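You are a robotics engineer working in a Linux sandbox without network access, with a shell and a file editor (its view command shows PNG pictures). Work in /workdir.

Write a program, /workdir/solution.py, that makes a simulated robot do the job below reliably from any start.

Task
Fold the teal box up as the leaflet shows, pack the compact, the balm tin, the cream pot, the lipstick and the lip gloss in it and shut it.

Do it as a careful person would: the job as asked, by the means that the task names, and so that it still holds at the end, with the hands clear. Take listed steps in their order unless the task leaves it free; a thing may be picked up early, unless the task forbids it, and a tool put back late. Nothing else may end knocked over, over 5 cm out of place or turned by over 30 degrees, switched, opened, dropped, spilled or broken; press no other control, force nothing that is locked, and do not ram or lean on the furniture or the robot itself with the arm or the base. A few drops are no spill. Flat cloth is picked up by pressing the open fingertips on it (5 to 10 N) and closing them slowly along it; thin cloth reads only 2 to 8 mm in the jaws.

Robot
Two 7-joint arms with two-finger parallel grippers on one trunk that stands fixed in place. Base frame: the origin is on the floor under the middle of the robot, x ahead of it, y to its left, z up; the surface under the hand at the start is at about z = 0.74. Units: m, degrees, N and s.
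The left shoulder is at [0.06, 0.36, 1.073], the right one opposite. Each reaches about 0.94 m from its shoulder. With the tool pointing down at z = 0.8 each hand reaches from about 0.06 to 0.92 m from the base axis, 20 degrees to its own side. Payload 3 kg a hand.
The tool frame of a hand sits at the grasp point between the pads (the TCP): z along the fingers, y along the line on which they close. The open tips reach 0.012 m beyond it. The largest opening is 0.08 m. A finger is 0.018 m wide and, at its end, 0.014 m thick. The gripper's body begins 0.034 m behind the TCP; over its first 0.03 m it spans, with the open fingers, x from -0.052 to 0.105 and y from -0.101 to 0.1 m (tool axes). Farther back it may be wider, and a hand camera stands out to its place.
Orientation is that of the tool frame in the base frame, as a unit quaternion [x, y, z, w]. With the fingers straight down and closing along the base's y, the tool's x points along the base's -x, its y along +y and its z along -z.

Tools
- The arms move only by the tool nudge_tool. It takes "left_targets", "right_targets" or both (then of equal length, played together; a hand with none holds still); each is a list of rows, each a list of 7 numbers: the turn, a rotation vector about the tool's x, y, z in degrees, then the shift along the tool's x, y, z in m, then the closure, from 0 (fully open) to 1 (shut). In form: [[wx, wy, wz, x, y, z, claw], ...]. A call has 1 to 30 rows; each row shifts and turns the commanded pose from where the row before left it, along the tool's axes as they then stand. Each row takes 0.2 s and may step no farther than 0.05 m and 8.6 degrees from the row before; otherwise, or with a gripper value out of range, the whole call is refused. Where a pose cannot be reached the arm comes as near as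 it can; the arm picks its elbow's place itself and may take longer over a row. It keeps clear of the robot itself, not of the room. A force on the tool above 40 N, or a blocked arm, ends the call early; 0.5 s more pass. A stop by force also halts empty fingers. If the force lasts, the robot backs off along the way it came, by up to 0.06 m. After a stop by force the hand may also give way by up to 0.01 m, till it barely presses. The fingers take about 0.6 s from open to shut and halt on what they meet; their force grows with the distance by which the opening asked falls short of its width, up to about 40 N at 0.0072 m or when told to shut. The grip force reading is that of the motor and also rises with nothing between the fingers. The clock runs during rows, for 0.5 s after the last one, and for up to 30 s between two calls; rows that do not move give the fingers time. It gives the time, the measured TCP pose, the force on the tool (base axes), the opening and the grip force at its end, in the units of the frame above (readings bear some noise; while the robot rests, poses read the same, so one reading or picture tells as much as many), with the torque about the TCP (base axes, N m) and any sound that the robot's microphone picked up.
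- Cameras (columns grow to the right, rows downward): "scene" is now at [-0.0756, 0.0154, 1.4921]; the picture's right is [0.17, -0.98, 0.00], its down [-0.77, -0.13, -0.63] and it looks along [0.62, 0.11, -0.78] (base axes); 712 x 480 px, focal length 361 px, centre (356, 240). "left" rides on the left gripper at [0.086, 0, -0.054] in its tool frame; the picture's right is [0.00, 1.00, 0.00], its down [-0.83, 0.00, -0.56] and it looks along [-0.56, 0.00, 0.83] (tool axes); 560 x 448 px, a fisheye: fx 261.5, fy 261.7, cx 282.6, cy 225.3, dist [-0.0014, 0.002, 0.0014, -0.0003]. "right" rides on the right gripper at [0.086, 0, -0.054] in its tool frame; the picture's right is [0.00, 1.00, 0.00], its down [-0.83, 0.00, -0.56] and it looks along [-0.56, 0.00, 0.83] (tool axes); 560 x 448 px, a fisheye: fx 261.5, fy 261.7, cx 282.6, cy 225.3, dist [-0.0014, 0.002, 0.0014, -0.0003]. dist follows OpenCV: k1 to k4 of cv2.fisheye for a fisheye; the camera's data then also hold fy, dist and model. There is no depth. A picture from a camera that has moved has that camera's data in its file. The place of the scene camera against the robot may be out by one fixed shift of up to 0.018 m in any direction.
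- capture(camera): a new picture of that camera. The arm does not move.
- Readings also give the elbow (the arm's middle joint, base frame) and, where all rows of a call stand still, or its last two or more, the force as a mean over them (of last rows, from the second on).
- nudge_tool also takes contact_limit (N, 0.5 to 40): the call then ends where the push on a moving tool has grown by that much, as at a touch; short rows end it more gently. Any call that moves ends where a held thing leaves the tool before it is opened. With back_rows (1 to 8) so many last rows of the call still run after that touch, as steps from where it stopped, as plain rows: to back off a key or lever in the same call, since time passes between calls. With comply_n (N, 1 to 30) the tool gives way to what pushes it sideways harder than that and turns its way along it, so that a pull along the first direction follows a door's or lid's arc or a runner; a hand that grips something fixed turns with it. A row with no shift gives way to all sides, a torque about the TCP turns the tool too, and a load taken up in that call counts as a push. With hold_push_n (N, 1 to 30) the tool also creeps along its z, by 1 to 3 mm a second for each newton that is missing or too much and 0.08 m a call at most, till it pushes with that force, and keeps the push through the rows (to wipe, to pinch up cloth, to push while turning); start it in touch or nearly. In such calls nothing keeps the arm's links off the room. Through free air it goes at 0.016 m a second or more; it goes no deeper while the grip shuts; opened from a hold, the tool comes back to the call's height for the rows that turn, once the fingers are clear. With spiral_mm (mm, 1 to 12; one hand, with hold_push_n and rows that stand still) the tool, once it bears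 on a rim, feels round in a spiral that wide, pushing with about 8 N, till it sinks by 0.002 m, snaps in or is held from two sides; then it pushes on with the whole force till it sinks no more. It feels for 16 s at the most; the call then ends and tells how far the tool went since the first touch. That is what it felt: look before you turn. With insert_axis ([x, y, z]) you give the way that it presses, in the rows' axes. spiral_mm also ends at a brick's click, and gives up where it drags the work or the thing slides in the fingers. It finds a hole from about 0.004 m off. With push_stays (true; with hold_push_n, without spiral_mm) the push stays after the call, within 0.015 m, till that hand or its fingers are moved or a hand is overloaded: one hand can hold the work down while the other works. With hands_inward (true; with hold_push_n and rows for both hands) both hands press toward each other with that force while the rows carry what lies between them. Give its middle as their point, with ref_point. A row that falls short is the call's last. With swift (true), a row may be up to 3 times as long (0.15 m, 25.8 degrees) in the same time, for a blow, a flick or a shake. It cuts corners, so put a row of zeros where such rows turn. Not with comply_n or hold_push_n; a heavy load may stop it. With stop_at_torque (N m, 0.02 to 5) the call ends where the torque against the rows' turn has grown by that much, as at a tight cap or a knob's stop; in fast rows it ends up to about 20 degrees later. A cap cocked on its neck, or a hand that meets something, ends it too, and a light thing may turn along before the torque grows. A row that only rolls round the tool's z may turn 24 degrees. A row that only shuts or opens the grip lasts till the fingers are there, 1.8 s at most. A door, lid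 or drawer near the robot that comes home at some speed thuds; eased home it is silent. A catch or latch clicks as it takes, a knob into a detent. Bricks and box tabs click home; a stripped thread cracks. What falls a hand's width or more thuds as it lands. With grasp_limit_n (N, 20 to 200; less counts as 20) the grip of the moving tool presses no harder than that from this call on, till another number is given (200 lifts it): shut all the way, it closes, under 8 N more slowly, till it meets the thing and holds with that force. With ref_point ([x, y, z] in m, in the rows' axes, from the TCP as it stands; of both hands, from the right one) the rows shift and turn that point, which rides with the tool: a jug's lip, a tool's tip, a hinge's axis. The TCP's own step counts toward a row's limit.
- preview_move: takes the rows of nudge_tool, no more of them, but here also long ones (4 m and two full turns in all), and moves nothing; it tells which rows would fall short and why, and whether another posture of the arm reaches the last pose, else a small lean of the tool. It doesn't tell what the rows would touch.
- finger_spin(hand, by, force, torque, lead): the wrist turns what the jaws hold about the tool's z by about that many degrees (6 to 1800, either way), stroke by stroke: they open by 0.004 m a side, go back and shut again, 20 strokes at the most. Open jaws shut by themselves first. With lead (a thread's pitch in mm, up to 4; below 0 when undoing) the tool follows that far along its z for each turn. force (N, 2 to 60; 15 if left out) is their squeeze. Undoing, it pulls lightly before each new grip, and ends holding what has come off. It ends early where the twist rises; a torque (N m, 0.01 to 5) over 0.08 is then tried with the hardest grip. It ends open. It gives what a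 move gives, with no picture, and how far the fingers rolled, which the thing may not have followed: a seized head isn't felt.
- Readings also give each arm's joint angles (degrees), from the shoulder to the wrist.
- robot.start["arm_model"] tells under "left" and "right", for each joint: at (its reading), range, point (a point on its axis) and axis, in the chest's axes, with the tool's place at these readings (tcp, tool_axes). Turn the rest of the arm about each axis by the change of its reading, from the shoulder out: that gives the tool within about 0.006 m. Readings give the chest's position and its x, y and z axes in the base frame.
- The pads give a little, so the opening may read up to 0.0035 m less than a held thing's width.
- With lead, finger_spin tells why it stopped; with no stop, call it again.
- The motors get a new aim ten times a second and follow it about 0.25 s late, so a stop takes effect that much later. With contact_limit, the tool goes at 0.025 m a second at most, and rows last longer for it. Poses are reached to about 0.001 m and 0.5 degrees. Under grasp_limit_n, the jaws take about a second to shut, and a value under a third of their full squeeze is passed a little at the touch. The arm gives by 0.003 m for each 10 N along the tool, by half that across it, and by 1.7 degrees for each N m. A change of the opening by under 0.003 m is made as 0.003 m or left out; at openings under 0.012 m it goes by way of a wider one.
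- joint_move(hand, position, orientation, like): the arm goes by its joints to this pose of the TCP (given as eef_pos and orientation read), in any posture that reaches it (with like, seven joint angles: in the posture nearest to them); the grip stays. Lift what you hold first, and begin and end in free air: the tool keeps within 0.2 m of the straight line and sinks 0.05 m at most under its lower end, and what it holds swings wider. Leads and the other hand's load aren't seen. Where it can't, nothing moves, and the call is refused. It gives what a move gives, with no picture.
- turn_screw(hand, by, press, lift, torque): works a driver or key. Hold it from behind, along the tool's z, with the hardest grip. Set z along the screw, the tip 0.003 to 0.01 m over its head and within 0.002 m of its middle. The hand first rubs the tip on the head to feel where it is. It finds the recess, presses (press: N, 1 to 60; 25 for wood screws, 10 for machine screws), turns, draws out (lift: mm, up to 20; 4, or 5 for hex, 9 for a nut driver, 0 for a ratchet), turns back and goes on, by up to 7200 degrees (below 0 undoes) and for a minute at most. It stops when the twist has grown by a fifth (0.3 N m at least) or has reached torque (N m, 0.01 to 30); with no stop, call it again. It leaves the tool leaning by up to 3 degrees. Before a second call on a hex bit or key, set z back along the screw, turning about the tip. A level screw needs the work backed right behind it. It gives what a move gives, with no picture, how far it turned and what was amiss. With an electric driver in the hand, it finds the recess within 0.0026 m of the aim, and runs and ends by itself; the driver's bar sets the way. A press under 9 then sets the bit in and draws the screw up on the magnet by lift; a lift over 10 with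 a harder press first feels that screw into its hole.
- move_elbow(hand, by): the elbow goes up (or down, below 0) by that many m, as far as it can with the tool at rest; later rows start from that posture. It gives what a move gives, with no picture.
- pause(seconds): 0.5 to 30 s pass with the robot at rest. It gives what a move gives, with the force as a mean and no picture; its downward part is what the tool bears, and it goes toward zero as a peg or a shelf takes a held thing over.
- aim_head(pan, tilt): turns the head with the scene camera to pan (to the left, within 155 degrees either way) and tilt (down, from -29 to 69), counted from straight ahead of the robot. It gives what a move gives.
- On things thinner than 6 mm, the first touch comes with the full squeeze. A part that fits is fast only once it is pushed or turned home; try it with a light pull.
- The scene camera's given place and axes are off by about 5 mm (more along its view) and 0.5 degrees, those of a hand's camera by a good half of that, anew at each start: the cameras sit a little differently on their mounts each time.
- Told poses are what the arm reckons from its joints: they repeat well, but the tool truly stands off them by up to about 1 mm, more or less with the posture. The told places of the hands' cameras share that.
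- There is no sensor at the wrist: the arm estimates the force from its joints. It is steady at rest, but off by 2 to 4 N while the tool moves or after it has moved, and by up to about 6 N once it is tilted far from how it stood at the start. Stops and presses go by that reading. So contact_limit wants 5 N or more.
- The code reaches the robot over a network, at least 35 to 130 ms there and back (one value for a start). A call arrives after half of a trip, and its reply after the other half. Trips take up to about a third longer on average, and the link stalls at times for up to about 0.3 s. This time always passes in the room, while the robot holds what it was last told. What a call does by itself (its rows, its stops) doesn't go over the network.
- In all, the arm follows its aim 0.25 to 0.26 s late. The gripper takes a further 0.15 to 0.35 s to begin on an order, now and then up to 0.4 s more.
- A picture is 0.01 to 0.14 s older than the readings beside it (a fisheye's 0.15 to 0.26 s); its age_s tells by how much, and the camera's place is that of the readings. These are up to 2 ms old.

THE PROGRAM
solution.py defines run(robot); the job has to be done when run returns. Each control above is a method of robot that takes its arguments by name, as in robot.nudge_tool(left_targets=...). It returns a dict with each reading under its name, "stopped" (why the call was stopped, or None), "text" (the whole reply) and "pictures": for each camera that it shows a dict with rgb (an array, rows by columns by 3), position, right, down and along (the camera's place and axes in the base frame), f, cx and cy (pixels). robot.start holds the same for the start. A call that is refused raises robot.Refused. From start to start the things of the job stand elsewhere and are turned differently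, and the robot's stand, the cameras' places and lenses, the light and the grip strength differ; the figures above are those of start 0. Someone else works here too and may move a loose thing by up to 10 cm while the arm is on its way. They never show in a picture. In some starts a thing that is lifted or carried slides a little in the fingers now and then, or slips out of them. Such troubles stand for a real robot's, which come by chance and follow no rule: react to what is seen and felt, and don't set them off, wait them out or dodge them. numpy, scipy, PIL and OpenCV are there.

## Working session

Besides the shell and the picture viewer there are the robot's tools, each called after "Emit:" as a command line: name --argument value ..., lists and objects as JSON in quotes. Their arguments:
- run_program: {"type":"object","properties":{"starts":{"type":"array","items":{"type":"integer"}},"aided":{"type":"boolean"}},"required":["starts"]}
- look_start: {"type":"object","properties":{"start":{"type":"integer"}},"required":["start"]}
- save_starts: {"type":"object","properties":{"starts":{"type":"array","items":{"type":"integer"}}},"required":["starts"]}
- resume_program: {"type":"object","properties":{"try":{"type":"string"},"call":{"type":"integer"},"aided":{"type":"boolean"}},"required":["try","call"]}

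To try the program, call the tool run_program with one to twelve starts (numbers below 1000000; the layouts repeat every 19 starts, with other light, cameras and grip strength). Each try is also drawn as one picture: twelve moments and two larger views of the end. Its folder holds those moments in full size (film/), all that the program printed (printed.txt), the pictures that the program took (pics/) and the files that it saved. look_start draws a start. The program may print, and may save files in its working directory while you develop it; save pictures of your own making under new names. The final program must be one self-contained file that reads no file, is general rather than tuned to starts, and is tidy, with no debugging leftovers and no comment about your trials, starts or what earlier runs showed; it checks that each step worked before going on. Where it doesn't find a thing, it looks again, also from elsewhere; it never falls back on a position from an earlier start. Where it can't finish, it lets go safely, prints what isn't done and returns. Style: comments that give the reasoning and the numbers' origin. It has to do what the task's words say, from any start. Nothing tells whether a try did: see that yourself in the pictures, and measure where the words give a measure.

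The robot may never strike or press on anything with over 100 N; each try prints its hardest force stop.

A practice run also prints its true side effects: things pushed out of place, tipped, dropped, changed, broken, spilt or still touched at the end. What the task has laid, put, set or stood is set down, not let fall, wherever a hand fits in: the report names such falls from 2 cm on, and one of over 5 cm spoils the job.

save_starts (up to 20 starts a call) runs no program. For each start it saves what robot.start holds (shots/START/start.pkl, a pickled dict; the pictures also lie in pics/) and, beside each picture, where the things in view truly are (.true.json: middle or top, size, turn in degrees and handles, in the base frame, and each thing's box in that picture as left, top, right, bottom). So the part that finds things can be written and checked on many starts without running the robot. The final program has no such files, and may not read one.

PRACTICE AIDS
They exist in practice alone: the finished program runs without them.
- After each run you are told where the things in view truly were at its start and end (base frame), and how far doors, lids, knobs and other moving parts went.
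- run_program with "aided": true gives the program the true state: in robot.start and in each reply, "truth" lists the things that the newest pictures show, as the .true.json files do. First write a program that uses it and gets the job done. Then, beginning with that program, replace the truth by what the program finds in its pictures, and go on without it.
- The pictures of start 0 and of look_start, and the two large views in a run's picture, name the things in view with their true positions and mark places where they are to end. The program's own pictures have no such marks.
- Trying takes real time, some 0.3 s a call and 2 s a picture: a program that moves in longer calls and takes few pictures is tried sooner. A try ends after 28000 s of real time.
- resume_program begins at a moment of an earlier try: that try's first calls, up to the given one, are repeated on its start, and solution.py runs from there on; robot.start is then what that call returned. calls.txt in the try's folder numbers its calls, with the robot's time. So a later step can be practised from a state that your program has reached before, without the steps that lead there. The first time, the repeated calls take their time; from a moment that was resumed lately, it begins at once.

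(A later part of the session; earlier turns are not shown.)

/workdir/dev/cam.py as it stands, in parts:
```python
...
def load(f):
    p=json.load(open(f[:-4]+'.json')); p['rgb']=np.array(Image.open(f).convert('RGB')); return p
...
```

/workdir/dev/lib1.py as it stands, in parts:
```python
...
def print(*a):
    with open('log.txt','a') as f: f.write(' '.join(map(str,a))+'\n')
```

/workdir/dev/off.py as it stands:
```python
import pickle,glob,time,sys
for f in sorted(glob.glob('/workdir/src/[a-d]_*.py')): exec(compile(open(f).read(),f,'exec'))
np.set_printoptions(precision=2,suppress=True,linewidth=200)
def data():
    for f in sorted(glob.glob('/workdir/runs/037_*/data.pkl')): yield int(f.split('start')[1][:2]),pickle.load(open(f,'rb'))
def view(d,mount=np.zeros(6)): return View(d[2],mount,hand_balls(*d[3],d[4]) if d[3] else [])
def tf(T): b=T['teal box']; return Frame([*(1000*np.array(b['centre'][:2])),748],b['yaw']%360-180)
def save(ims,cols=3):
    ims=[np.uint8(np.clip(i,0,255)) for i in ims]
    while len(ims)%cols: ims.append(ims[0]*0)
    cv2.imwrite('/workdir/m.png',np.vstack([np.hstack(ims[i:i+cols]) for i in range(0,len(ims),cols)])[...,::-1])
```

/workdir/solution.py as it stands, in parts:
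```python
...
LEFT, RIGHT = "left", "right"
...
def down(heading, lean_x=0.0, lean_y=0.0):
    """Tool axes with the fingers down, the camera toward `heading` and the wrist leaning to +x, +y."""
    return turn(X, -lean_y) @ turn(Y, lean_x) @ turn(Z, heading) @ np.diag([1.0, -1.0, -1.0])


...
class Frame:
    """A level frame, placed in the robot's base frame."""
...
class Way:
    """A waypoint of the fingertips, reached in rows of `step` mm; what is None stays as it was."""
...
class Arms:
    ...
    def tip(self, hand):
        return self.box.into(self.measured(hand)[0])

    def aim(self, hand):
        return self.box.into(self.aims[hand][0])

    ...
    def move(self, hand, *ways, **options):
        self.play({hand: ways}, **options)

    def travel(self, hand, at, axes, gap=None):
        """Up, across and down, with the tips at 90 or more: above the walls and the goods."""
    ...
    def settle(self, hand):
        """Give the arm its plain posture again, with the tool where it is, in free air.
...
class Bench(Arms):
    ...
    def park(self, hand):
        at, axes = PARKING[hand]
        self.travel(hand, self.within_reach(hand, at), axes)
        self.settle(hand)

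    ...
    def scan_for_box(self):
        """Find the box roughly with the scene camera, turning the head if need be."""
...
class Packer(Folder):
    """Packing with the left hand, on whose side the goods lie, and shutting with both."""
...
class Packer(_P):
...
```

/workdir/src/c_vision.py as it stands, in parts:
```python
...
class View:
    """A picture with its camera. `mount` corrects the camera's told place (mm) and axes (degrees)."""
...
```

```bash
cd /workdir; for s in 0 2 7; do echo == $s; grep -B9 FAIL runs/042_start$s/log.txt | cut -c1-150 | head -24; done; echo == 5; grep -B28 -m1 FAIL runs/042_start5/log.txt | cut -c1-130
```

```text
== 0
    ~ 233 r [-161.2,-227.4,70.2] 0.0 [2,0,0] q -4 -4 15 
  235 fit q0.98 d[0.7,-1.0],-0.1 err[-0.2,-1.7],0.1 lift_edge
  235 angle ('wing',-1) 0
    ~ 236 r [-160.8,-228.1,32.1] 0.0 [0,0,0] q -4 5 13 
    ~ 237 r [-160.5,-228.3,5.3] 0.0 [1,1,0] q 3 13 4 
    ~ 238 r [-158.9,-227.7,0.3] 0.0 [-1,1,6] q 5 14 2 
  238 bear r True 0.3 -1.5 6.2
   ! 239 stopped in row 4 (right hand): force passed its limit at 47 N (the readings are from after the stop) [-29.7,-140.0,5.4] [-156.5,-228.4,1.3]
    ~ 239 r [-156.5,-228.4,1.3] 10.0 [0,-1,-1] q 4 14 2 
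FAIL 239 Halted('stopped in row 4 (right hand): the force on the tool passed its limit at 47 N (the readings are from after the s [('fold_wing',998),(
--
    ~ 250 r [-161.1,-227.4,70.1] 0.0 [2,1,1] q -5 -2 14 
  252 fit q1.00 d[0.9,-1.1],-0.0 err[-0.3,-1.7],-0.3 lift_edge
  252 angle ('wing',-1) 0
    ~ 253 r [-160.6,-227.7,32.8] 0.0 [2,1,0] q -4 7 11 
    ~ 254 r [-161.1,-227.8,5.1] 0.0 [2,-1,0] q 2 14 4 
    ~ 255 r [-159.4,-228.2,0.4] 0.0 [-3,0,6] q 3 15 3 
  255 bear r True 0.4 -1.5 5.6
   ! 256 stopped in row 4 (right hand): force passed its limit at 40 N (the readings are from after the stop) [-29.8,-139.2,5.8] [-159.0,-227.4,1.9]
    ~ 256 r [-159.0,-227.4,1.9] 6.2 [0,0,2] q 2 15 3 
FAIL 256 Halted('stopped in row 4 (right hand): the force on the tool passed its limit at 40 N (the readings are from after the s [('fold_wing',998),(
--
    ~ 268 r [-161.2,-228.1,70.2] 0.0 [1,-1,0] q -5 0 14 
  270 fit q0.98 d[0.5,-0.9],0.0 err[-0.8,-1.2],-0.3 lift_edge
== 2
    ~ 249 r [-160.9,-227.3,70.7] 0.0 [-2,0,0] q -25 -4 11 
  251 fit q1.00 d[-1.1,-2.4],-0.1 err[-0.8,-1.2],-0.1 lift_edge
  251 angle ('wing',-1) 3
    ~ 252 r [-160.5,-227.5,33.2] 0.0 [-1,0,1] q -26 5 7 
    ~ 253 r [-161.0,-227.6,5.6] 0.0 [0,-1,1] q -19 13 -3 
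    ~ 254 r [-159.2,-227.7,0.8] 0.0 [-1,-1,8] q -18 14 -4 
  254 bear r True 0.8 -1.5 7.6
   ! 255 stopped in row 4 (right hand): force passed its limit at 40 N (the readings are from after the stop) [-28.2,-138.6,5.2] [-157.1,-227.9,1.6]
    ~ 255 r [-157.1,-227.9,1.6] 0.7 [0,0,2] q -18 14 -3 
FAIL 255 Halted('stopped in row 4 (right hand): the force on the tool passed its limit at 40 N (the readings are from after the s [('fold_wing',998),(
== 7
    ~ 256 l [-30.0,-140.1,5.4] 0.0 [-3,3,12] q 28 48 24 
  256 bear l True 5.4 -1.0 12.1
    ~ 257 r [-160.0,-227.9,70.5] 0.0 [0,0,1] q -5 -4 25 
  259 fit q0.98 d[-1.9,-1.2],0.2 err[-0.6,-1.4],0.0 lift_edge
  259 angle ('wing',-1) 0
    ~ 260 r [-159.8,-227.7,32.8] 0.0 [2,1,2] q -4 6 20 
    ~ 261 r [-160.9,-227.6,4.9] 0.0 [1,0,1] q 8 13 6 
   ! 262 stopped in row 6 (right hand): force passed its limit at 40 N (the readings are from after the stop) [-28.4,-139.2,5.8] [-159.4,-228.4,0.6]
    ~ 262 r [-159.4,-228.4,0.6] 0.0 [1,1,1] q 9 14 4 
FAIL 262 Halted('stopped in row 6 (right hand): the force on the tool passed its limit at 40 N (the readings are from after the s [('fold_wing',998),(
== 5
    ~ 195 l [-24.3,104.6,90.9] 33.8 [1,1,2] q 56 27 -4 fw=83 iw=7 lfe=89 rfe=89 wt=13
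    ~ 196 l [-24.0,61.1,12.6] 34.1 [-1,-1,4] q 57 40 -2 fw=90 iw=46 lfe=90 rfe=90 rs=90 wt=102
    ~ 197 l [-23.7,63.2,11.9] 26.5 [0,-2,2] q 56 40 -2 iw=52
   ! 198 stopped in row 4 (left hand): the held thing left the tool [-24.0,68.1,12.2] [100.4,-35.6,28.3]
    ~ 198 l [-24.0,68.1,12.2] 13.6 [-1,2,0] q 56 40 -2 iw=89 wt=80
    ~ 199 l [-23.7,67.4,12.4] 19.2 [-1,0,1] q 56 40 -2 fw=89 iw=76 wt=88
    ~ 200 l [-23.6,69.5,12.4] 14.3 [-1,-1,0] q 56 40 -2 iw=85 wt=85
    ~ 201 l [-24.0,72.8,12.5] 8.4 [1,-3,2] q 56 39 -2 fw=90 iw=102 wt=74
    ~ 202 l [-23.6,72.2,11.5] 8.2 [-1,0,5] q 56 39 -2 iw=103
    ~ 203 l [-23.6,72.4,11.5] 8.2 [0,-2,7] q 56 39 -2 
    ~ 204 l [-23.8,72.4,11.0] 8.2 [-1,0,10] q 56 40 -2 
    ~ 205 l [-23.7,72.3,8.9] 8.3 [-1,0,11] q 56 40 -2 
    ~ 206 l [-23.7,72.3,8.4] 8.2 [-2,1,13] q 56 40 -2 
    ~ 207 l [-24.2,71.1,9.7] 8.2 [0,0,1] q 56 40 -2 
    ~ 208 l [-24.1,71.0,8.4] 8.2 [-1,1,3] q 56 40 -2 
    ~ 209 l [-24.2,71.0,8.3] 8.2 [-2,2,6] q 56 40 -2 
    ~ 210 l [-24.1,71.0,8.3] 8.2 [-3,4,10] q 56 40 -2 
    ~ 211 l [-24.1,71.0,8.2] 8.2 [-4,6,15] q 56 40 -2 
    ~ 212 l [-23.8,74.3,10.0] 7.6 [1,-3,1] q 56 39 -2 iw=104
    ~ 213 l [-23.2,74.4,9.1] 7.4 [0,-2,2] q 56 40 -2 
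    ~ 214 l [-23.3,74.4,8.7] 7.4 [1,-1,4] q 56 40 -2 
    ~ 215 l [-23.3,74.3,8.7] 7.4 [0,1,8] q 56 40 -2 
    ~ 216 l [-23.2,74.3,8.6] 7.4 [-2,2,13] q 56 40 -2 
    ~ 217 l [-24.1,72.8,9.6] 7.4 [2,-1,1] q 56 40 -2 
    ~ 218 l [-24.0,72.5,9.0] 7.4 [0,-1,2] q 56 40 -2 
    ~ 219 l [-23.8,72.6,8.6] 7.4 [0,0,5] q 56 40 -2 
    ~ 220 l [-23.8,72.6,8.6] 7.4 [-1,1,9] q 56 40 -2 
    ~ 221 l [-23.8,72.5,8.5] 7.4 [-2,3,13] q 56 40 -2 
FAIL 221 Trouble("the front wall's tabs did not click home") [('fold_front_wall',986)] fw=90 iw=104 lbe=84 lfe=90 ls=90 rbe=84 rfe
```

```bash
cd /workdir && for s in 0 2 7 12 13 6 17; do echo == $s $(grep -E "drag to|DONE|FAIL" runs/042_start$s/log.txt | awk '/drag/{printf "%s%s ",$3,$4} /DONE/{printf "%s| ",substr($4,6,6)} /FAIL/{printf "X "}' | cut -c1-420); done; grep -h -B3 "bear r True [01]\." runs/042_start{12,13,6,17}/log.txt | grep -E "r \[-1[56]" | grep -v ",3[0-9]\.[0-9]\]"
```

```text
== 0 y| near_s| [474.0,-75.3][-55.0,-20.0] far_si| ears| ears| front_| wing| [514.0,-75.3][-15.0,-20.0] X X X
== 2 y| near_s| [375.3,-194.0][-55.0,10.0] far_si| [445.3,-164.0][15.0,40.0] ears| ears| front_| [385.3,-164.0][-45.0,40.0] wing| [505.3,-214.0][75.0,-10.0] X [505.3,-214.0][75.0,-10.0] wing| tuck| [440.3,-194.0][10.0,10.0] _back_| | | | | | |
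== 7 y| near_s| [374.1,-142.5][-55.0,10.0] far_si| [434.1,-132.5][5.0,20.0] ears| ears| [409.1,-152.5][-20.0,0.0] front_| [384.1,-152.5][-45.0,0.0] wing| [504.1,-32.5][75.0,120.0] X wing| tuck| [439.1,-142.5][10.0,10.0] _back_| | | | | | |
== 12 y| near_s| [474.2,-244.4][-55.0,10.0] far_si| ears| ears| front_| [474.2,-234.4][-55.0,20.0] wing| [514.2,-214.4][-15.0,40.0] wing| tuck| [504.2,-204.4][-25.0,50.0] _back_| | | | | | |
== 13 y| near_s| [473.4,-114.5][-55.0,-10.0] far_si| ears| ears| front_| wing| [518.4,-114.5][-10.0,-10.0] wing| tuck| _back_| X | | | | X | |
== 6 y| near_s| [575.4,-142.7][-55.0,10.0] far_si| ears| ears| front_| wing| [615.4,-132.7][-15.0,20.0] wing| tuck| [600.4,-112.7][-30.0,40.0] _back_| | X X X X X X
== 17 y| near_s| [572.1,-145.9][-55.0,10.0] far_si| ears| ears| front_| wing| [612.1,-135.9][-15.0,20.0] wing| tuck| [597.1,-115.9][-30.0,40.0] _back_| | X X X X X X
    ~ 247 r [-161.4,-228.2,5.4] 0.0 [1,-2,3] q -26 14 2 
    ~ 248 r [-159.6,-227.7,0.3] 0.0 [-2,-1,7] q -24 15 0 
    ~ 239 r [-161.3,-227.7,5.5] 0.0 [0,0,0] q -2 13 1 
    ~ 240 r [-159.5,-228.2,0.6] 0.0 [-4,0,7] q -1 14 0 
    ~ 238 r [-161.3,-227.6,5.1] 0.0 [0,0,0] q -10 19 7 
    ~ 239 r [-159.1,-227.6,0.3] 0.0 [-2,4,5] q -9 20 6 
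    ~ 234 r [-161.3,-227.2,5.3] 0.0 [0,-1,1] q -11 19 7 
    ~ 235 r [-158.8,-227.9,0.6] 0.0 [-1,-2,6] q -10 20 7 
```

```bash
cd /workdir && cat src/[a-h]_*.py > solution.py && cat >> solution.py <<'E'

def run(robot):
    s=Packer(robot); s.box=Frame([540,-100,748.4],0); s.scan_for_box(); s.park(RIGHT)
    near=s.box.origin[0]<490
    s.box=Frame([300,-545,748.4] if near else [354,-303,748.4],0)
    out=[]
    for name,lean,gap,pre,step in (('cur',3,0,0.6,2.5),('nopre',3,0,-0.3,2.5),('lean0',0,0,0.6,2.5),('lean7',7,0,0.6,2.5),('gap4',3,4,0.6,2.5),('slow',3,0,0.6,1.2),('fast',3,0,0.6,7),('hard',3,0,1.8,2.5)):
        res=''
        s.travel(RIGHT,[0,0,20],down(270,lean),gap)
        for k in range(8):
            y=-2.0*k
            try:
                ph='a'; s.move(RIGHT,Way([0,y,5],gap=gap,step=6),Way(),Way())
                ph='d'; s.move(RIGHT,Way([2,y,-1.5],step=1.3)); f=s.tip(RIGHT)[2]-pre
                ph='s'; s.move(RIGHT,Way([2,y,f]),Way([9,y,f],step=step)); res+='.'; z=s.tip(RIGHT)[2]
            except Halted: res+=ph; z=0
            s.move(RIGHT,Way(s.aim(RIGHT)+8*Z,step=5))
            if res[-1]!='.': s.move(RIGHT,Way([0,0,60])); s.settle(RIGHT); s.move(RIGHT,Way([0,0,20]))
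        out.append(f'{name} {res} {f+pre:.1f} {z:.1f}')
    print(' | '.join(out))
E
```

```text
(no output)
```

Emit:
run_program --starts '[0,2]' --aided true

```text
start 0: the program ran to its end; ended at 396 s after 289 calls; force stops 7, the hardest at 49 N; side effects: none; picture: runs/043_start0/film.png
truly, at the start (base frame, m): teal box middle [0.538, -0.044, 0.749], turned 180.0 degrees; compact middle [0.502, 0.321, 0.757], turned 148.0 degrees; teal box inside top [0.538, -0.045, 0.75], turned 180.0 degrees; balm tin middle [0.596, 0.274, 0.757], turned -25.0 degrees; cream pot middle [0.598, 0.359, 0.76], turned 39.0 degrees; lipstick middle [0.53, 0.184, 0.758], turned -98.0 degrees; lip gloss middle [0.391, 0.169, 0.757], turned 118.0 degrees; teal box left side middle [0.665, -0.044, 0.749], turned to 0.0 degrees (shut 90.0, open 0.0); kit board middle [0.53, -0.055, 0.744], turned -90.0 degrees; teal box front wall middle [0.538, 0.057, 0.749], turned to -0.0 degrees (shut 90.0, open 0.0); teal box left front ear middle [0.665, 0.058, 0.749], turned to -0.0 degrees (shut 90.0, open 0.0); teal box wall top middle [0.538, 0.085, 0.749], turned to -0.0 degrees (shut 90.0, open 0.0); teal box back wall middle [0.538, -0.145, 0.749], turned to -0.0 degrees (shut 90.0, open 0.0); teal box left back ear middle [0.665, -0.144, 0.749], turned to 0.0 degrees (shut 90.0, open 0.0); teal box inner wall middle [0.538, 0.113, 0.749], turned to -0.0 degrees (shut 90.0, open 0.0); teal box right side middle [0.411, -0.044, 0.749], turned to 0.0 degrees (shut 90.0, open 0.0)
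truly, at the end (base frame, m): teal box middle [0.538, -0.044, 0.749], turned -180.0 degrees; compact middle [0.502, 0.321, 0.757], turned 148.0 degrees; teal box inside top [0.538, -0.045, 0.75], turned -180.0 degrees; balm tin middle [0.596, 0.274, 0.757], turned -25.0 degrees; cream pot middle [0.598, 0.359, 0.76], turned 39.0 degrees; lipstick middle [0.53, 0.184, 0.758], turned -98.0 degrees; lip gloss middle [0.391, 0.169, 0.757], turned 118.0 degrees; teal box right lid wing middle [0.421, -0.245, 0.749], turned to 0.0 degrees (shut 90.0, open 0.0); teal box lid flap middle [0.539, -0.334, 0.749], turned to 0.0 degrees (shut 90.0, open 0.0); teal box right back ear middle [0.412, -0.144, 0.749], turned to 0.0 degrees (shut 90.0, open 0.0); teal box lid middle [0.538, -0.241, 0.749], turned to 0.0 degrees (shut 90.0, open 0.0); teal box back wall middle [0.538, -0.144, 0.749], turned to -0.0 degrees (shut 90.0, open 0.0); teal box right side middle [0.411, -0.044, 0.749], turned to 0.0 degrees (shut 90.0, open 0.0); teal box left lid wing middle [0.656, -0.245, 0.749], turned to 0.0 degrees (shut 90.0, open 0.0); kit board middle [0.531, -0.055, 0.744], turned -90.0 degrees; teal box left back ear middle [0.665, -0.144, 0.749], turned to 0.0 degrees (shut 90.0, open 0.0)
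truly, parts that move: teal box left side turns from 90 (shut) to 0 (open) degrees: 0 at the start, 0 to 0 on the way, 0 at the end; teal box front wall turns from 90 (shut) to 0 (open) degrees: -0 at the start, -0 to -0 on the way, -0 at the end; teal box left front ear turns from 90 (shut) to 0 (open) degrees: -0 at the start, -0 to -0 on the way, -0 at the end; teal box wall top turns from 90 (shut) to 0 (open) degrees: -0 at the start, -0 to -0 on the way, -0 at the end; teal box back wall turns from 90 (shut) to 0 (open) degrees: -0 at the start, -0 to -0 on the way, -0 at the end; teal box left back ear turns from 90 (shut) to 0 (open) degrees: 0 at the start, 0 to 0 on the way, 0 at the end; teal box inner wall turns from 90 (shut) to 0 (open) degrees: -0 at the start, -0 to -0 on the way, -0 at the end; teal box right side turns from 90 (shut) to 0 (open) degrees: 0 at the start, 0 to 0 on the way, 0 at the end
cur ..s..... 0.5 0.3 | nopre ........ 0.3 0.7 | lean0 ..sssss. -0.1 -0.3 | lean7 ........ 1.5 1.3 | gap4 ........ 0.6 0.5 | slow ..s..... 0.5 0.5 | fast ........ 0.4 0.3 | hard ........ 0.3 0.4

start 2: the program ran to its end; ended at 411 s after 287 calls; force stops 7, the hardest at 46 N; side effects: none; picture: runs/043_start2/film.png
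truly, at the start (base frame, m): teal box middle [0.438, -0.194, 0.749], turned -180.0 degrees; compact middle [0.607, 0.061, 0.756], turned -42.0 degrees; teal box inside top [0.438, -0.195, 0.75], turned -180.0 degrees; balm tin middle [0.588, 0.212, 0.757], turned -53.0 degrees; cream pot middle [0.34, 0.065, 0.76], turned 15.0 degrees; lipstick middle [0.398, 0.132, 0.758], turned 103.0 degrees; lip gloss middle [0.261, 0.067, 0.757], turned 90.0 degrees; teal box left side middle [0.565, -0.194, 0.749], turned to 0.0 degrees (shut 90.0, open 0.0); teal box left back ear middle [0.565, -0.294, 0.749], turned to 0.0 degrees (shut 90.0, open 0.0); flat box leaflet middle [0.802, -0.098, 0.873], turned -82.0 degrees; teal box left front ear middle [0.565, -0.092, 0.749], turned to -0.0 degrees (shut 90.0, open 0.0); teal box left lid wing middle [0.556, -0.395, 0.749], turned to 0.0 degrees (shut 90.0, open 0.0); teal box back wall middle [0.438, -0.295, 0.749], turned to -0.0 degrees (shut 90.0, open 0.0); kit board middle [0.43, -0.205, 0.744], turned -90.0 degrees; teal box front wall middle [0.438, -0.093, 0.749], turned to -0.0 degrees (shut 90.0, open 0.0); teal box wall top middle [0.438, -0.065, 0.749], turned to 0.0 degrees (shut 90.0, open 0.0)
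truly, at the end (base frame, m): teal box middle [0.438, -0.194, 0.749], turned -180.0 degrees; compact middle [0.612, 0.061, 0.755], turned -42.0 degrees; teal box inside top [0.438, -0.195, 0.75], turned -180.0 degrees; balm tin middle [0.588, 0.212, 0.757], turned -53.0 degrees; cream pot middle [0.34, 0.065, 0.76], turned 15.0 degrees; lipstick middle [0.398, 0.132, 0.758], turned 103.0 degrees; lip gloss middle [0.261, 0.067, 0.757], turned 90.0 degrees; teal box lid flap middle [0.439, -0.485, 0.749], turned to 0.0 degrees (shut 90.0, open 0.0); teal box right lid wing middle [0.321, -0.395, 0.749], turned to 0.0 degrees (shut 90.0, open 0.0); teal box lid middle [0.439, -0.392, 0.749], turned to -0.0 degrees (shut 90.0, open 0.0); teal box right back ear middle [0.312, -0.294, 0.749], turned to 0.0 degrees (shut 90.0, open 0.0); teal box back wall middle [0.439, -0.295, 0.749], turned to 0.0 degrees (shut 90.0, open 0.0); teal box left lid wing middle [0.556, -0.395, 0.749], turned to 0.0 degrees (shut 90.0, open 0.0); teal box right side middle [0.311, -0.194, 0.749], turned to 0.0 degrees (shut 90.0, open 0.0); teal box left back ear middle [0.565, -0.294, 0.749], turned to 0.0 degrees (shut 90.0, open 0.0); kit board middle [0.431, -0.205, 0.744], turned -90.0 degrees
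truly, parts that move: teal box left side turns from 90 (shut) to 0 (open) degrees: 0 at the start, 0 to 0 on the way, 0 at the end; teal box left back ear turns from 90 (shut) to 0 (open) degrees: 0 at the start, 0 to 0 on the way, 0 at the end; teal box left front ear turns from 90 (shut) to 0 (open) degrees: -0 at the start, -0 to -0 on the way, -0 at the end; teal box left lid wing turns from 90 (shut) to 0 (open) degrees: 0 at the start, 0 to 0 on the way, 0 at the end; teal box back wall turns from 90 (shut) to 0 (open) degrees: -0 at the start, -0 to -0 on the way, 0 at the end; teal box front wall turns from 90 (shut) to 0 (open) degrees: -0 at the start, -0 to -0 on the way, -0 at the end; teal box wall top turns from 90 (shut) to 0 (open) degrees: 0 at the start, 0 to 0 on the way, 0 at the end; teal box lid flap turns from 90 (shut) to 0 (open) degrees: 0 at the start, 0 to 0 on the way, 0 at the end
cur ........ 0.3 0.3 | nopre ........ 0.5 0.7 | lean0 sssds.s. -0.1 -0.2 | lean7 ........ 1.5 1.6 | gap4 ........ 0.6 0.5 | slow ..d..... 0.5 0.6 | fast ........ 0.5 0.7 | hard ........ 0.6 0.7
```

```bash
cd /workdir; for s in 0 2 6 7 12 13 17; do echo == $s; grep -B6 -A1 "heard: click" runs/042_start$s/log.txt | sed -E 's/ q [-0-9]+ [-0-9]+ [-0-9]+//; s/    ~ [0-9]+ l \[[-0-9.]+,//; s/   ! [0-9]+ stopped.*/STOP/; s/   ! [0-9]+ heard: ([a-z,]+).*/\1/' | tr '\n' '|'; echo; done; grep -A40 -m1 FAIL runs/042_start5/log.txt | grep -v spot | cut -c1-140 | head -24
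```

```text
== 0
69.5,12.3] 14.4 [-3,0,1] iw=84 wt=85|STOP|72.9,12.2] 6.4 [-4,0,2] fw=90 iw=103 rs=89 wt=78|72.8,12.2] 7.0 [-3,0,0] iw=96 wt=84|72.8,9.8] 7.0 [-2,0,1] iw=94 wt=86|72.6,8.4] 7.0 [-3,0,2] iw=93 wt=87|click,click|72.5,7.6] 7.0 [-1,0,4] iw=91 wt=88|
== 2
70.1,12.1] 13.3 [0,0,2] |STOP|73.1,12.3] 7.2 [0,-2,1] fw=90 iw=100 wt=80|72.9,12.1] 6.8 [0,-1,1] iw=98 wt=82|72.8,10.7] 7.2 [-1,0,3] iw=96 wt=84|72.8,8.2] 7.2 [-1,0,2] iw=95 wt=85|click,click|72.4,7.4] 7.2 [-2,1,6] iw=91 wt=89|
== 6
69.4,12.0] 13.6 [0,-1,-1] iw=89 wt=82|STOP|73.1,12.3] 6.6 [1,-2,0] fw=90 iw=104 wt=76|73.0,12.1] 7.0 [1,-1,0] iw=96 wt=84|72.9,10.3] 7.3 [1,0,2] iw=93 wt=86|72.7,8.5] 7.3 [0,-1,1] wt=87|click,click|72.6,7.4] 7.3 [0,-1,4] iw=91 wt=88|
== 7
69.9,12.1] 13.1 [1,-4,-1] |STOP|72.8,12.2] 6.7 [2,-5,-2] fw=90 iw=101 wt=79|72.8,12.0] 6.7 [1,-3,-2] iw=100 wt=81|72.8,10.1] 6.7 [0,-2,0] iw=94 wt=86|72.8,8.5] 6.7 [0,0,1] wt=87|click,click|72.5,7.5] 6.7 [0,0,3] iw=92 wt=88|
== 12
71.3,11.1] 6.4 [-1,-1,1] fw=90 iw=105 rs=89 wt=75|70.5,12.1] 13.4 [2,-3,2] wt=74|72.7,11.9] 7.0 [1,-4,1] iw=101 wt=80|72.6,10.5] 7.0 [0,-4,3] iw=97 wt=84|72.8,8.6] 7.0 [1,-4,2] iw=95 wt=85|72.4,7.4] 7.0 [0,-3,4] iw=92 wt=88|click,click|72.3,7.3] 7.0 [-1,-3,7] |
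== 13
STOP|70.0,11.9] 12.5 [0,0,-1] fw=90 iw=105 wt=74|70.1,11.9] 12.5 [1,0,0] |72.7,11.8] 7.4 [1,0,0] iw=104|73.1,10.8] 6.4 [1,1,1] iw=102 wt=78|72.9,8.5] 7.0 [3,0,0] iw=98 wt=82|click,click|72.5,7.6] 7.0 [2,2,4] iw=91 wt=88|
== 17
67.7,12.1] 18.6 [0,1,-1] fw=89 iw=65 wt=98|69.6,12.1] 15.2 [-1,1,0] iw=81 wt=87|STOP|73.2,12.4] 6.5 [-2,2,0] fw=90 iw=101 wt=80|73.2,12.4] 6.5 [-2,2,0] iw=100 wt=81|73.1,11.6] 6.5 [-2,3,3] iw=93 wt=87|click,click|72.9,10.1] 6.5 [-2,3,4] iw=92 wt=88|
FAIL 221 Trouble("the front wall's tabs did not click home") [('fold_front_wall',986)] fw=90 iw=104 lbe=84 lfe=90 ls=90 rbe=84 rfe=90 rs=90 
    ~ 222 r [100.1,-35.3,28.3] 21.8 [3,1,0] q -4 26 13 
    ~ 223 l [-24.2,113.5,94.8] 7.7 [0,1,1] q 54 25 -3 bw=-3 lbe=32
    ~ 224 l [-40.6,250.6,200.2] 7.4 [-1,1,0] q 45 -2 -2 llw=-1
    ~ 225 l [-40.4,250.3,200.0] 7.4 [-1,1,0] q 45 -2 -2 
    ~ 226 r [49.7,-330.6,190.5] 21.8 [2,0,1] q -16 -1 -6 
    ~ 227 r [50.0,-330.1,190.3] 21.8 [1,0,0] q -16 -1 -6 
   ! 228 heard: thud [-103.5,249.5,209.7] [50.0,-330.0,190.2]
    ~ 228 l [-103.5,249.5,209.7] 79.9 [0,0,1] q 45 -11 3 bw=2 iw=105 ls=88
    ~ 231 l [-94.4,409.0,210.3] 79.9 [0,0,0] q 36 -28 -8 
    ~ 234 l [86.3,409.7,210.2] 79.9 [-1,1,1] q 34 1 -15 lf=1
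    ~ 237 l [85.6,249.2,210.0] 79.9 [-1,0,0] q 40 12 -6 lbe=37
    ~ 240 l [-39.8,250.3,199.8] 79.9 [0,0,0] q 43 -2 -1 
    ~ 241 l [-39.9,250.2,199.7] 79.9 [0,0,0] q 43 -2 -1 
    ~ 242 r [100.2,-40.2,109.9] 35.8 [0,0,1] q -3 13 11 
  244 fit q0.07 d[0.0,0.0],0.0 err[66.1,-173.7],15.9 fold_front_wall
FAIL 244 Trouble('the box does not look as it should') [('fold_front_wall',962),('hover',677),('refit',1336)] bw=2 fw=90 iw=105 lbe=37 lfe=9
    ~ 245 l [-40.1,290.1,232.1] 79.9 [-1,0,0] q 41 -10 -2 
    ~ 246 l [-40.3,249.7,199.6] 79.9 [-1,0,1] q 43 -2 0 
    ~ 247 l [-40.2,249.9,199.8] 79.9 [-1,0,1] q 43 -2 0 
    ~ 248 r [49.6,-330.1,189.7] 35.8 [2,1,0] q -17 -1 -6 
    ~ 249 r [49.9,-329.6,189.6] 35.8 [2,1,-1] q -17 -1 -6 
    ~ 250 l [-104.2,248.8,209.9] 79.9 [-1,1,0] q 43 -11 5 
    ~ 253 l [-94.3,409.1,210.3] 79.9 [-1,0,1] q 33 -28 -5 
```

```bash
cd /workdir && for s in 6 17; do echo == $s; grep -A22 "pack compact" runs/042_start$s/log.txt | cut -c1-110; done; echo == 13;  grep -B3 -A16 FAIL runs/042_start13/log.txt | cut -c1-120 | head -42
```

```text
== 6
DONE 331 660s pack compact
    ~ 332 l [-19.8,59.6,139.8] 80.1 [0,-1,0] q 30 32 10 
  334 fit q0.99 d[-0.9,0.2],0.2 err[0.9,0.9],-0.2 pack
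    ~ 335 l [-19.0,60.3,140.5] 80.1 [0,0,0] q 32 32 8 
    ~ 336 l [226.9,288.8,105.5] 80.1 [1,-1,-1] q 16 60 -5 
  338 spot balm tin False 0.67 [250.6,286.3,-6.0] err[-2.4,1.5],-25.0
    ~ 339 l [-0.5,39.5,160.2] 80.1 [0,-1,-1] q 39 34 -1 
    ~ 342 l [-0.3,199.3,159.9] 80.1 [0,-1,-1] q 30 20 -3 
    ~ 345 l [-0.5,359.5,159.9] 80.1 [1,0,0] q 19 12 -7 
    ~ 348 l [-48.0,201.8,209.5] 80.1 [0,0,0] q 32 9 -2 
    ~ 351 l [-35.2,360.5,209.6] 80.1 [0,0,0] q 22 2 -9 
    ~ 354 l [144.4,358.5,210.0] 80.1 [0,-1,0] q 19 31 -12 
    ~ 357 l [142.1,198.3,209.9] 80.1 [1,0,0] q 28 39 -8 
  359 spot balm tin True 0.79 [248.6,285.6,-6.0] err[-4.4,0.7],-25.0
    ~ 360 l [226.5,289.6,105.2] 80.1 [0,-1,0] q 16 60 -5 
  362 spot balm tin True 0.80 [250.2,286.3,-6.0] err[-2.8,1.5],-25.0
    ~ 363 l [250.5,287.1,67.9] 80.1 [1,-1,0] q 16 61 -5 
  365 spot balm tin False 0.56 [241.4,285.3,-6.0] err[-11.6,0.3],-25.0
    ~ 366 l [226.7,291.1,105.2] 80.1 [1,0,1] q 16 60 -5 
  368 spot balm tin True 0.77 [250.6,286.7,-6.0] err[-2.4,1.9],-25.0
    ~ 369 l [250.4,287.3,67.7] 80.1 [0,0,-1] q 16 61 -5 
  371 spot balm tin False 0.58 [241.8,285.7,-6.0] err[-11.2,0.7],-25.0
    ~ 372 l [227.0,291.7,105.6] 80.1 [1,-1,0] q 16 60 -5 
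== 17
DONE 326 645s pack compact
    ~ 327 l [-20.3,59.7,140.0] 80.0 [-1,1,0] q 32 32 8 
  329 fit q0.99 d[-0.7,0.2],0.1 err[-1.0,-1.4],-0.1 pack
    ~ 330 l [-19.5,59.6,139.9] 80.0 [-1,1,0] q 32 32 8 
    ~ 331 l [218.6,264.7,104.8] 80.0 [-1,2,2] q 18 59 -4 
  333 spot balm tin True 0.71 [224.9,262.6,-6.0] err[-2.5,-1.3],-26.0
    ~ 334 l [225.0,263.5,69.0] 80.0 [0,1,1] q 18 61 -4 
  336 spot balm tin True 0.94 [303.8,242.8,-6.0] err[-6.7,-0.3],-39.0
    ~ 337 l [218.6,267.5,105.3] 80.0 [-2,0,0] q 18 60 -4 
  339 spot balm tin True 0.90 [305.4,242.8,-6.0] err[-5.1,-0.3],-39.0
    ~ 340 l [305.5,243.2,68.6] 80.0 [-3,2,-1] q 17 72 -4 
  342 spot balm tin False 0.54 [294.6,246.8,-6.0] err[-15.9,3.7],-39.0
    ~ 343 l [219.4,267.0,105.5] 80.0 [2,1,0] q 18 60 -4 
  345 spot balm tin True 0.90 [305.4,243.6,-6.0] err[-5.1,0.5],-39.0
    ~ 346 l [305.3,243.3,68.5] 80.0 [-1,1,-1] q 17 72 -3 
  348 spot balm tin False 0.55 [291.0,248.0,-6.0] err[-19.5,4.9],-39.0
    ~ 349 l [219.7,267.4,105.2] 80.0 [-1,2,0] q 19 60 -6 
  351 spot balm tin True 0.82 [305.0,242.8,-6.0] err[-5.5,-0.3],-39.0
    ~ 352 l [305.2,242.7,68.4] 80.0 [-2,1,0] q 18 72 -5 
  354 spot balm tin False 0.53 [295.0,246.0,-6.0] err[-15.5,2.9],-39.0
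    ~ 355 l [219.2,266.3,105.4] 80.0 [0,0,0] q 19 59 -6 
  357 spot balm tin True 0.85 [305.4,243.2,-6.0] err[-5.1,0.1],-39.0
    ~ 358 l [305.3,243.1,68.7] 80.0 [-1,2,0] q 18 72 -5 
== 13
    ~ 313 l [18.7,331.7,39.7] 53.4 [2,2,-1] q 27 22 -9 
   ! 314 stopped in row 11 (left hand): the held thing left the tool [30.9,129.9,58.4] [50.5,-329.9,190.0]
    ~ 314 l [30.9,129.9,58.4] 35.5 [2,1,0] q 28 31 6 
FAIL 314 Halted('stopped in row 11 (left hand): the held thing left the tool; the commanded pose is now the measured one
    ~ 315 l [30.7,130.0,58.6] 55.7 [2,1,1] q 28 31 6 
    ~ 316 l [30.3,170.2,94.7] 55.7 [1,1,0] q 25 24 7 
    ~ 317 l [-40.1,250.3,200.2] 55.7 [0,1,0] q 23 -3 5 
    ~ 318 l [-40.1,250.0,200.2] 55.7 [0,1,0] q 23 -3 5 
    ~ 319 r [49.6,-330.0,190.2] 35.8 [0,0,0] q -15 5 6 
    ~ 320 r [49.7,-330.0,190.1] 35.8 [0,0,0] q -15 5 6 
    ~ 321 l [-20.0,59.4,139.8] 79.5 [2,1,1] q 28 23 16 
  323 fit q1.00 d[0.5,0.1],-0.0 err[0.2,0.3],0.2 pack
    ~ 324 l [-21.2,60.4,139.9] 79.5 [1,1,1] q 36 22 8 
    ~ 325 l [83.2,145.6,104.7] 79.5 [0,1,0] q 41 31 -10 
  327 spot compact True 2.18 [25.6,177.5,0.0] err[-0.6,-0.1],0.2
    ~ 328 l [70.2,145.6,105.5] 79.5 [1,0,1] q 32 29 -1 
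  330 spot compact True 1.83 [29.6,181.5,0.0] err[3.3,4.0],0.2
    ~ 331 l [29.3,181.6,68.9] 79.5 [2,1,1] q 32 26 -1 
  333 spot compact False 0.90 [-29.9,205.7,0.0] err[3.8,1.0],-13.8
    ~ 334 l [74.1,150.1,105.3] 79.5 [2,0,-1] q 32 29 0 
--
    ~ 477 l [-123.2,358.6,40.0] 17.4 [0,1,0] q 27 8 -6 
   ! 478 stopped in row 6 (left hand): the held thing left the tool [-92.9,260.7,39.6] [49.6,-329.8,190.4]
    ~ 478 l [-92.9,260.7,39.6] 5.9 [2,-1,1] q 31 15 -1 
FAIL 478 Halted('stopped in row 6 (left hand): the held thing left the tool; the commanded pose is now the measured one'
    ~ 479 l [-92.9,260.2,39.6] 26.2 [1,0,1] q 31 15 0 
    ~ 480 l [-92.5,300.7,94.9] 26.2 [0,2,1] q 28 2 -2 
    ~ 481 l [-40.6,249.9,200.0] 26.2 [0,2,-1] q 29 -3 0 
    ~ 482 l [-39.6,250.2,200.2] 26.2 [1,2,0] q 29 -3 -1 
    ~ 483 r [49.8,-330.3,189.7] 35.8 [0,-1,0] q -15 5 5 
    ~ 484 r [49.8,-330.5,189.9] 35.8 [0,-1,0] q -15 5 5 
    ~ 485 l [-20.1,60.3,140.2] 80.0 [0,2,0] q 35 22 9 
  487 fit q0.99 d[0.2,0.2],0.0 err[0.3,-0.5],0.2 pack
    ~ 488 l [-20.1,60.4,140.2] 80.0 [-1,2,0] q 37 22 6 
    ~ 489 l [-38.1,257.2,104.9] 80.0 [1,2,-1] q 34 9 -7 
  491 spot lip gloss True 1.65 [-110.4,273.6,0.0] err[-1.3,-0.3],0.2
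    ~ 492 l [-57.9,257.2,105.2] 80.0 [1,2,0] q 33 7 -5 
  494 spot lip gloss True 1.55 [-108.8,272.9,0.0] err[0.4,-1.1],-0.8
    ~ 495 l [-108.5,272.5,68.2] 80.0 [1,2,0] q 34 7 -4 
  497 spot lip gloss True 1.76 [-109.2,273.6,0.0] err[-0.0,-0.3],0.2
    ~ 498 l [-108.5,272.5,68.3] 38.1 [1,2,0] q 34 7 -4 
```

```bash
cd /workdir && cat >> dev/off.py <<'E'
def thaw(o):
    if isinstance(o,dict):
        d={k:thaw(v) for k,v in o.items()}
        if '__c' not in d: return d
        r=object.__new__(globals()[d.pop('__c')]); r.__dict__.update(d); return r
    return [thaw(v) for v in o] if isinstance(o,list) else o
def spot(f):
    V,F,ext,b=pickle.load(open(f,'rb')); t,board,area,goods=thaw(F); views=[]
    for p,m,c in V: v=View(p,m,[]); v.clear=np.float32(c); views.append(v)
    return views,t,board,area,ext,goods,b
E
python - <<'E'
exec(open('/workdir/dev/off.py').read())
save([spot(f'runs/042_start{s}/spot{n}_tin.pkl')[0][0].picture['rgb'][:400,60:500] for s,n in ((6,338),(6,365),(17,333),(17,339),(17,342),(17,336))])
E
ls runs/042_*/spot* | grep -v -E "start(6|17)/.*tin" | tr '\n' ' ' | sed 's/runs.042_start//g'
```

```text
13/spot330_act.pkl 13/spot333_act.pkl 13/spot336_act.pkl 13/spot360_act.pkl 2/spot471_oss.pkl 7/spot403_pot.pkl Traceback (most recent call last):
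  File "<stdin>", line 2, in <module>
  File "<string>", line 19, in spot
FileNotFoundError: [Errno 2] No such file or directory: 'runs/042_start17/spot333_tin.pkl'
```

View /workdir/m.png

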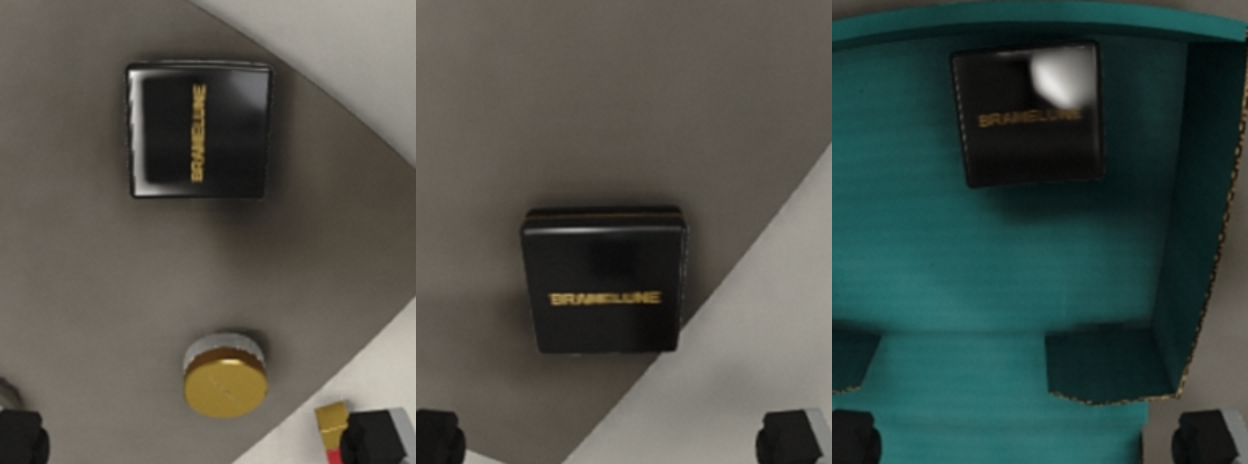

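```bash
cd /workdir && python - <<'E'
exec(open('/workdir/dev/off.py').read())
save([spot(f'runs/042_start{s}/spot{n}_tin.pkl')[0][0].picture['rgb'][80:400,120:440] for s,n in ((6,338),(6,365),(17,339),(17,342))],4)
E
```

```text
(no output)
```

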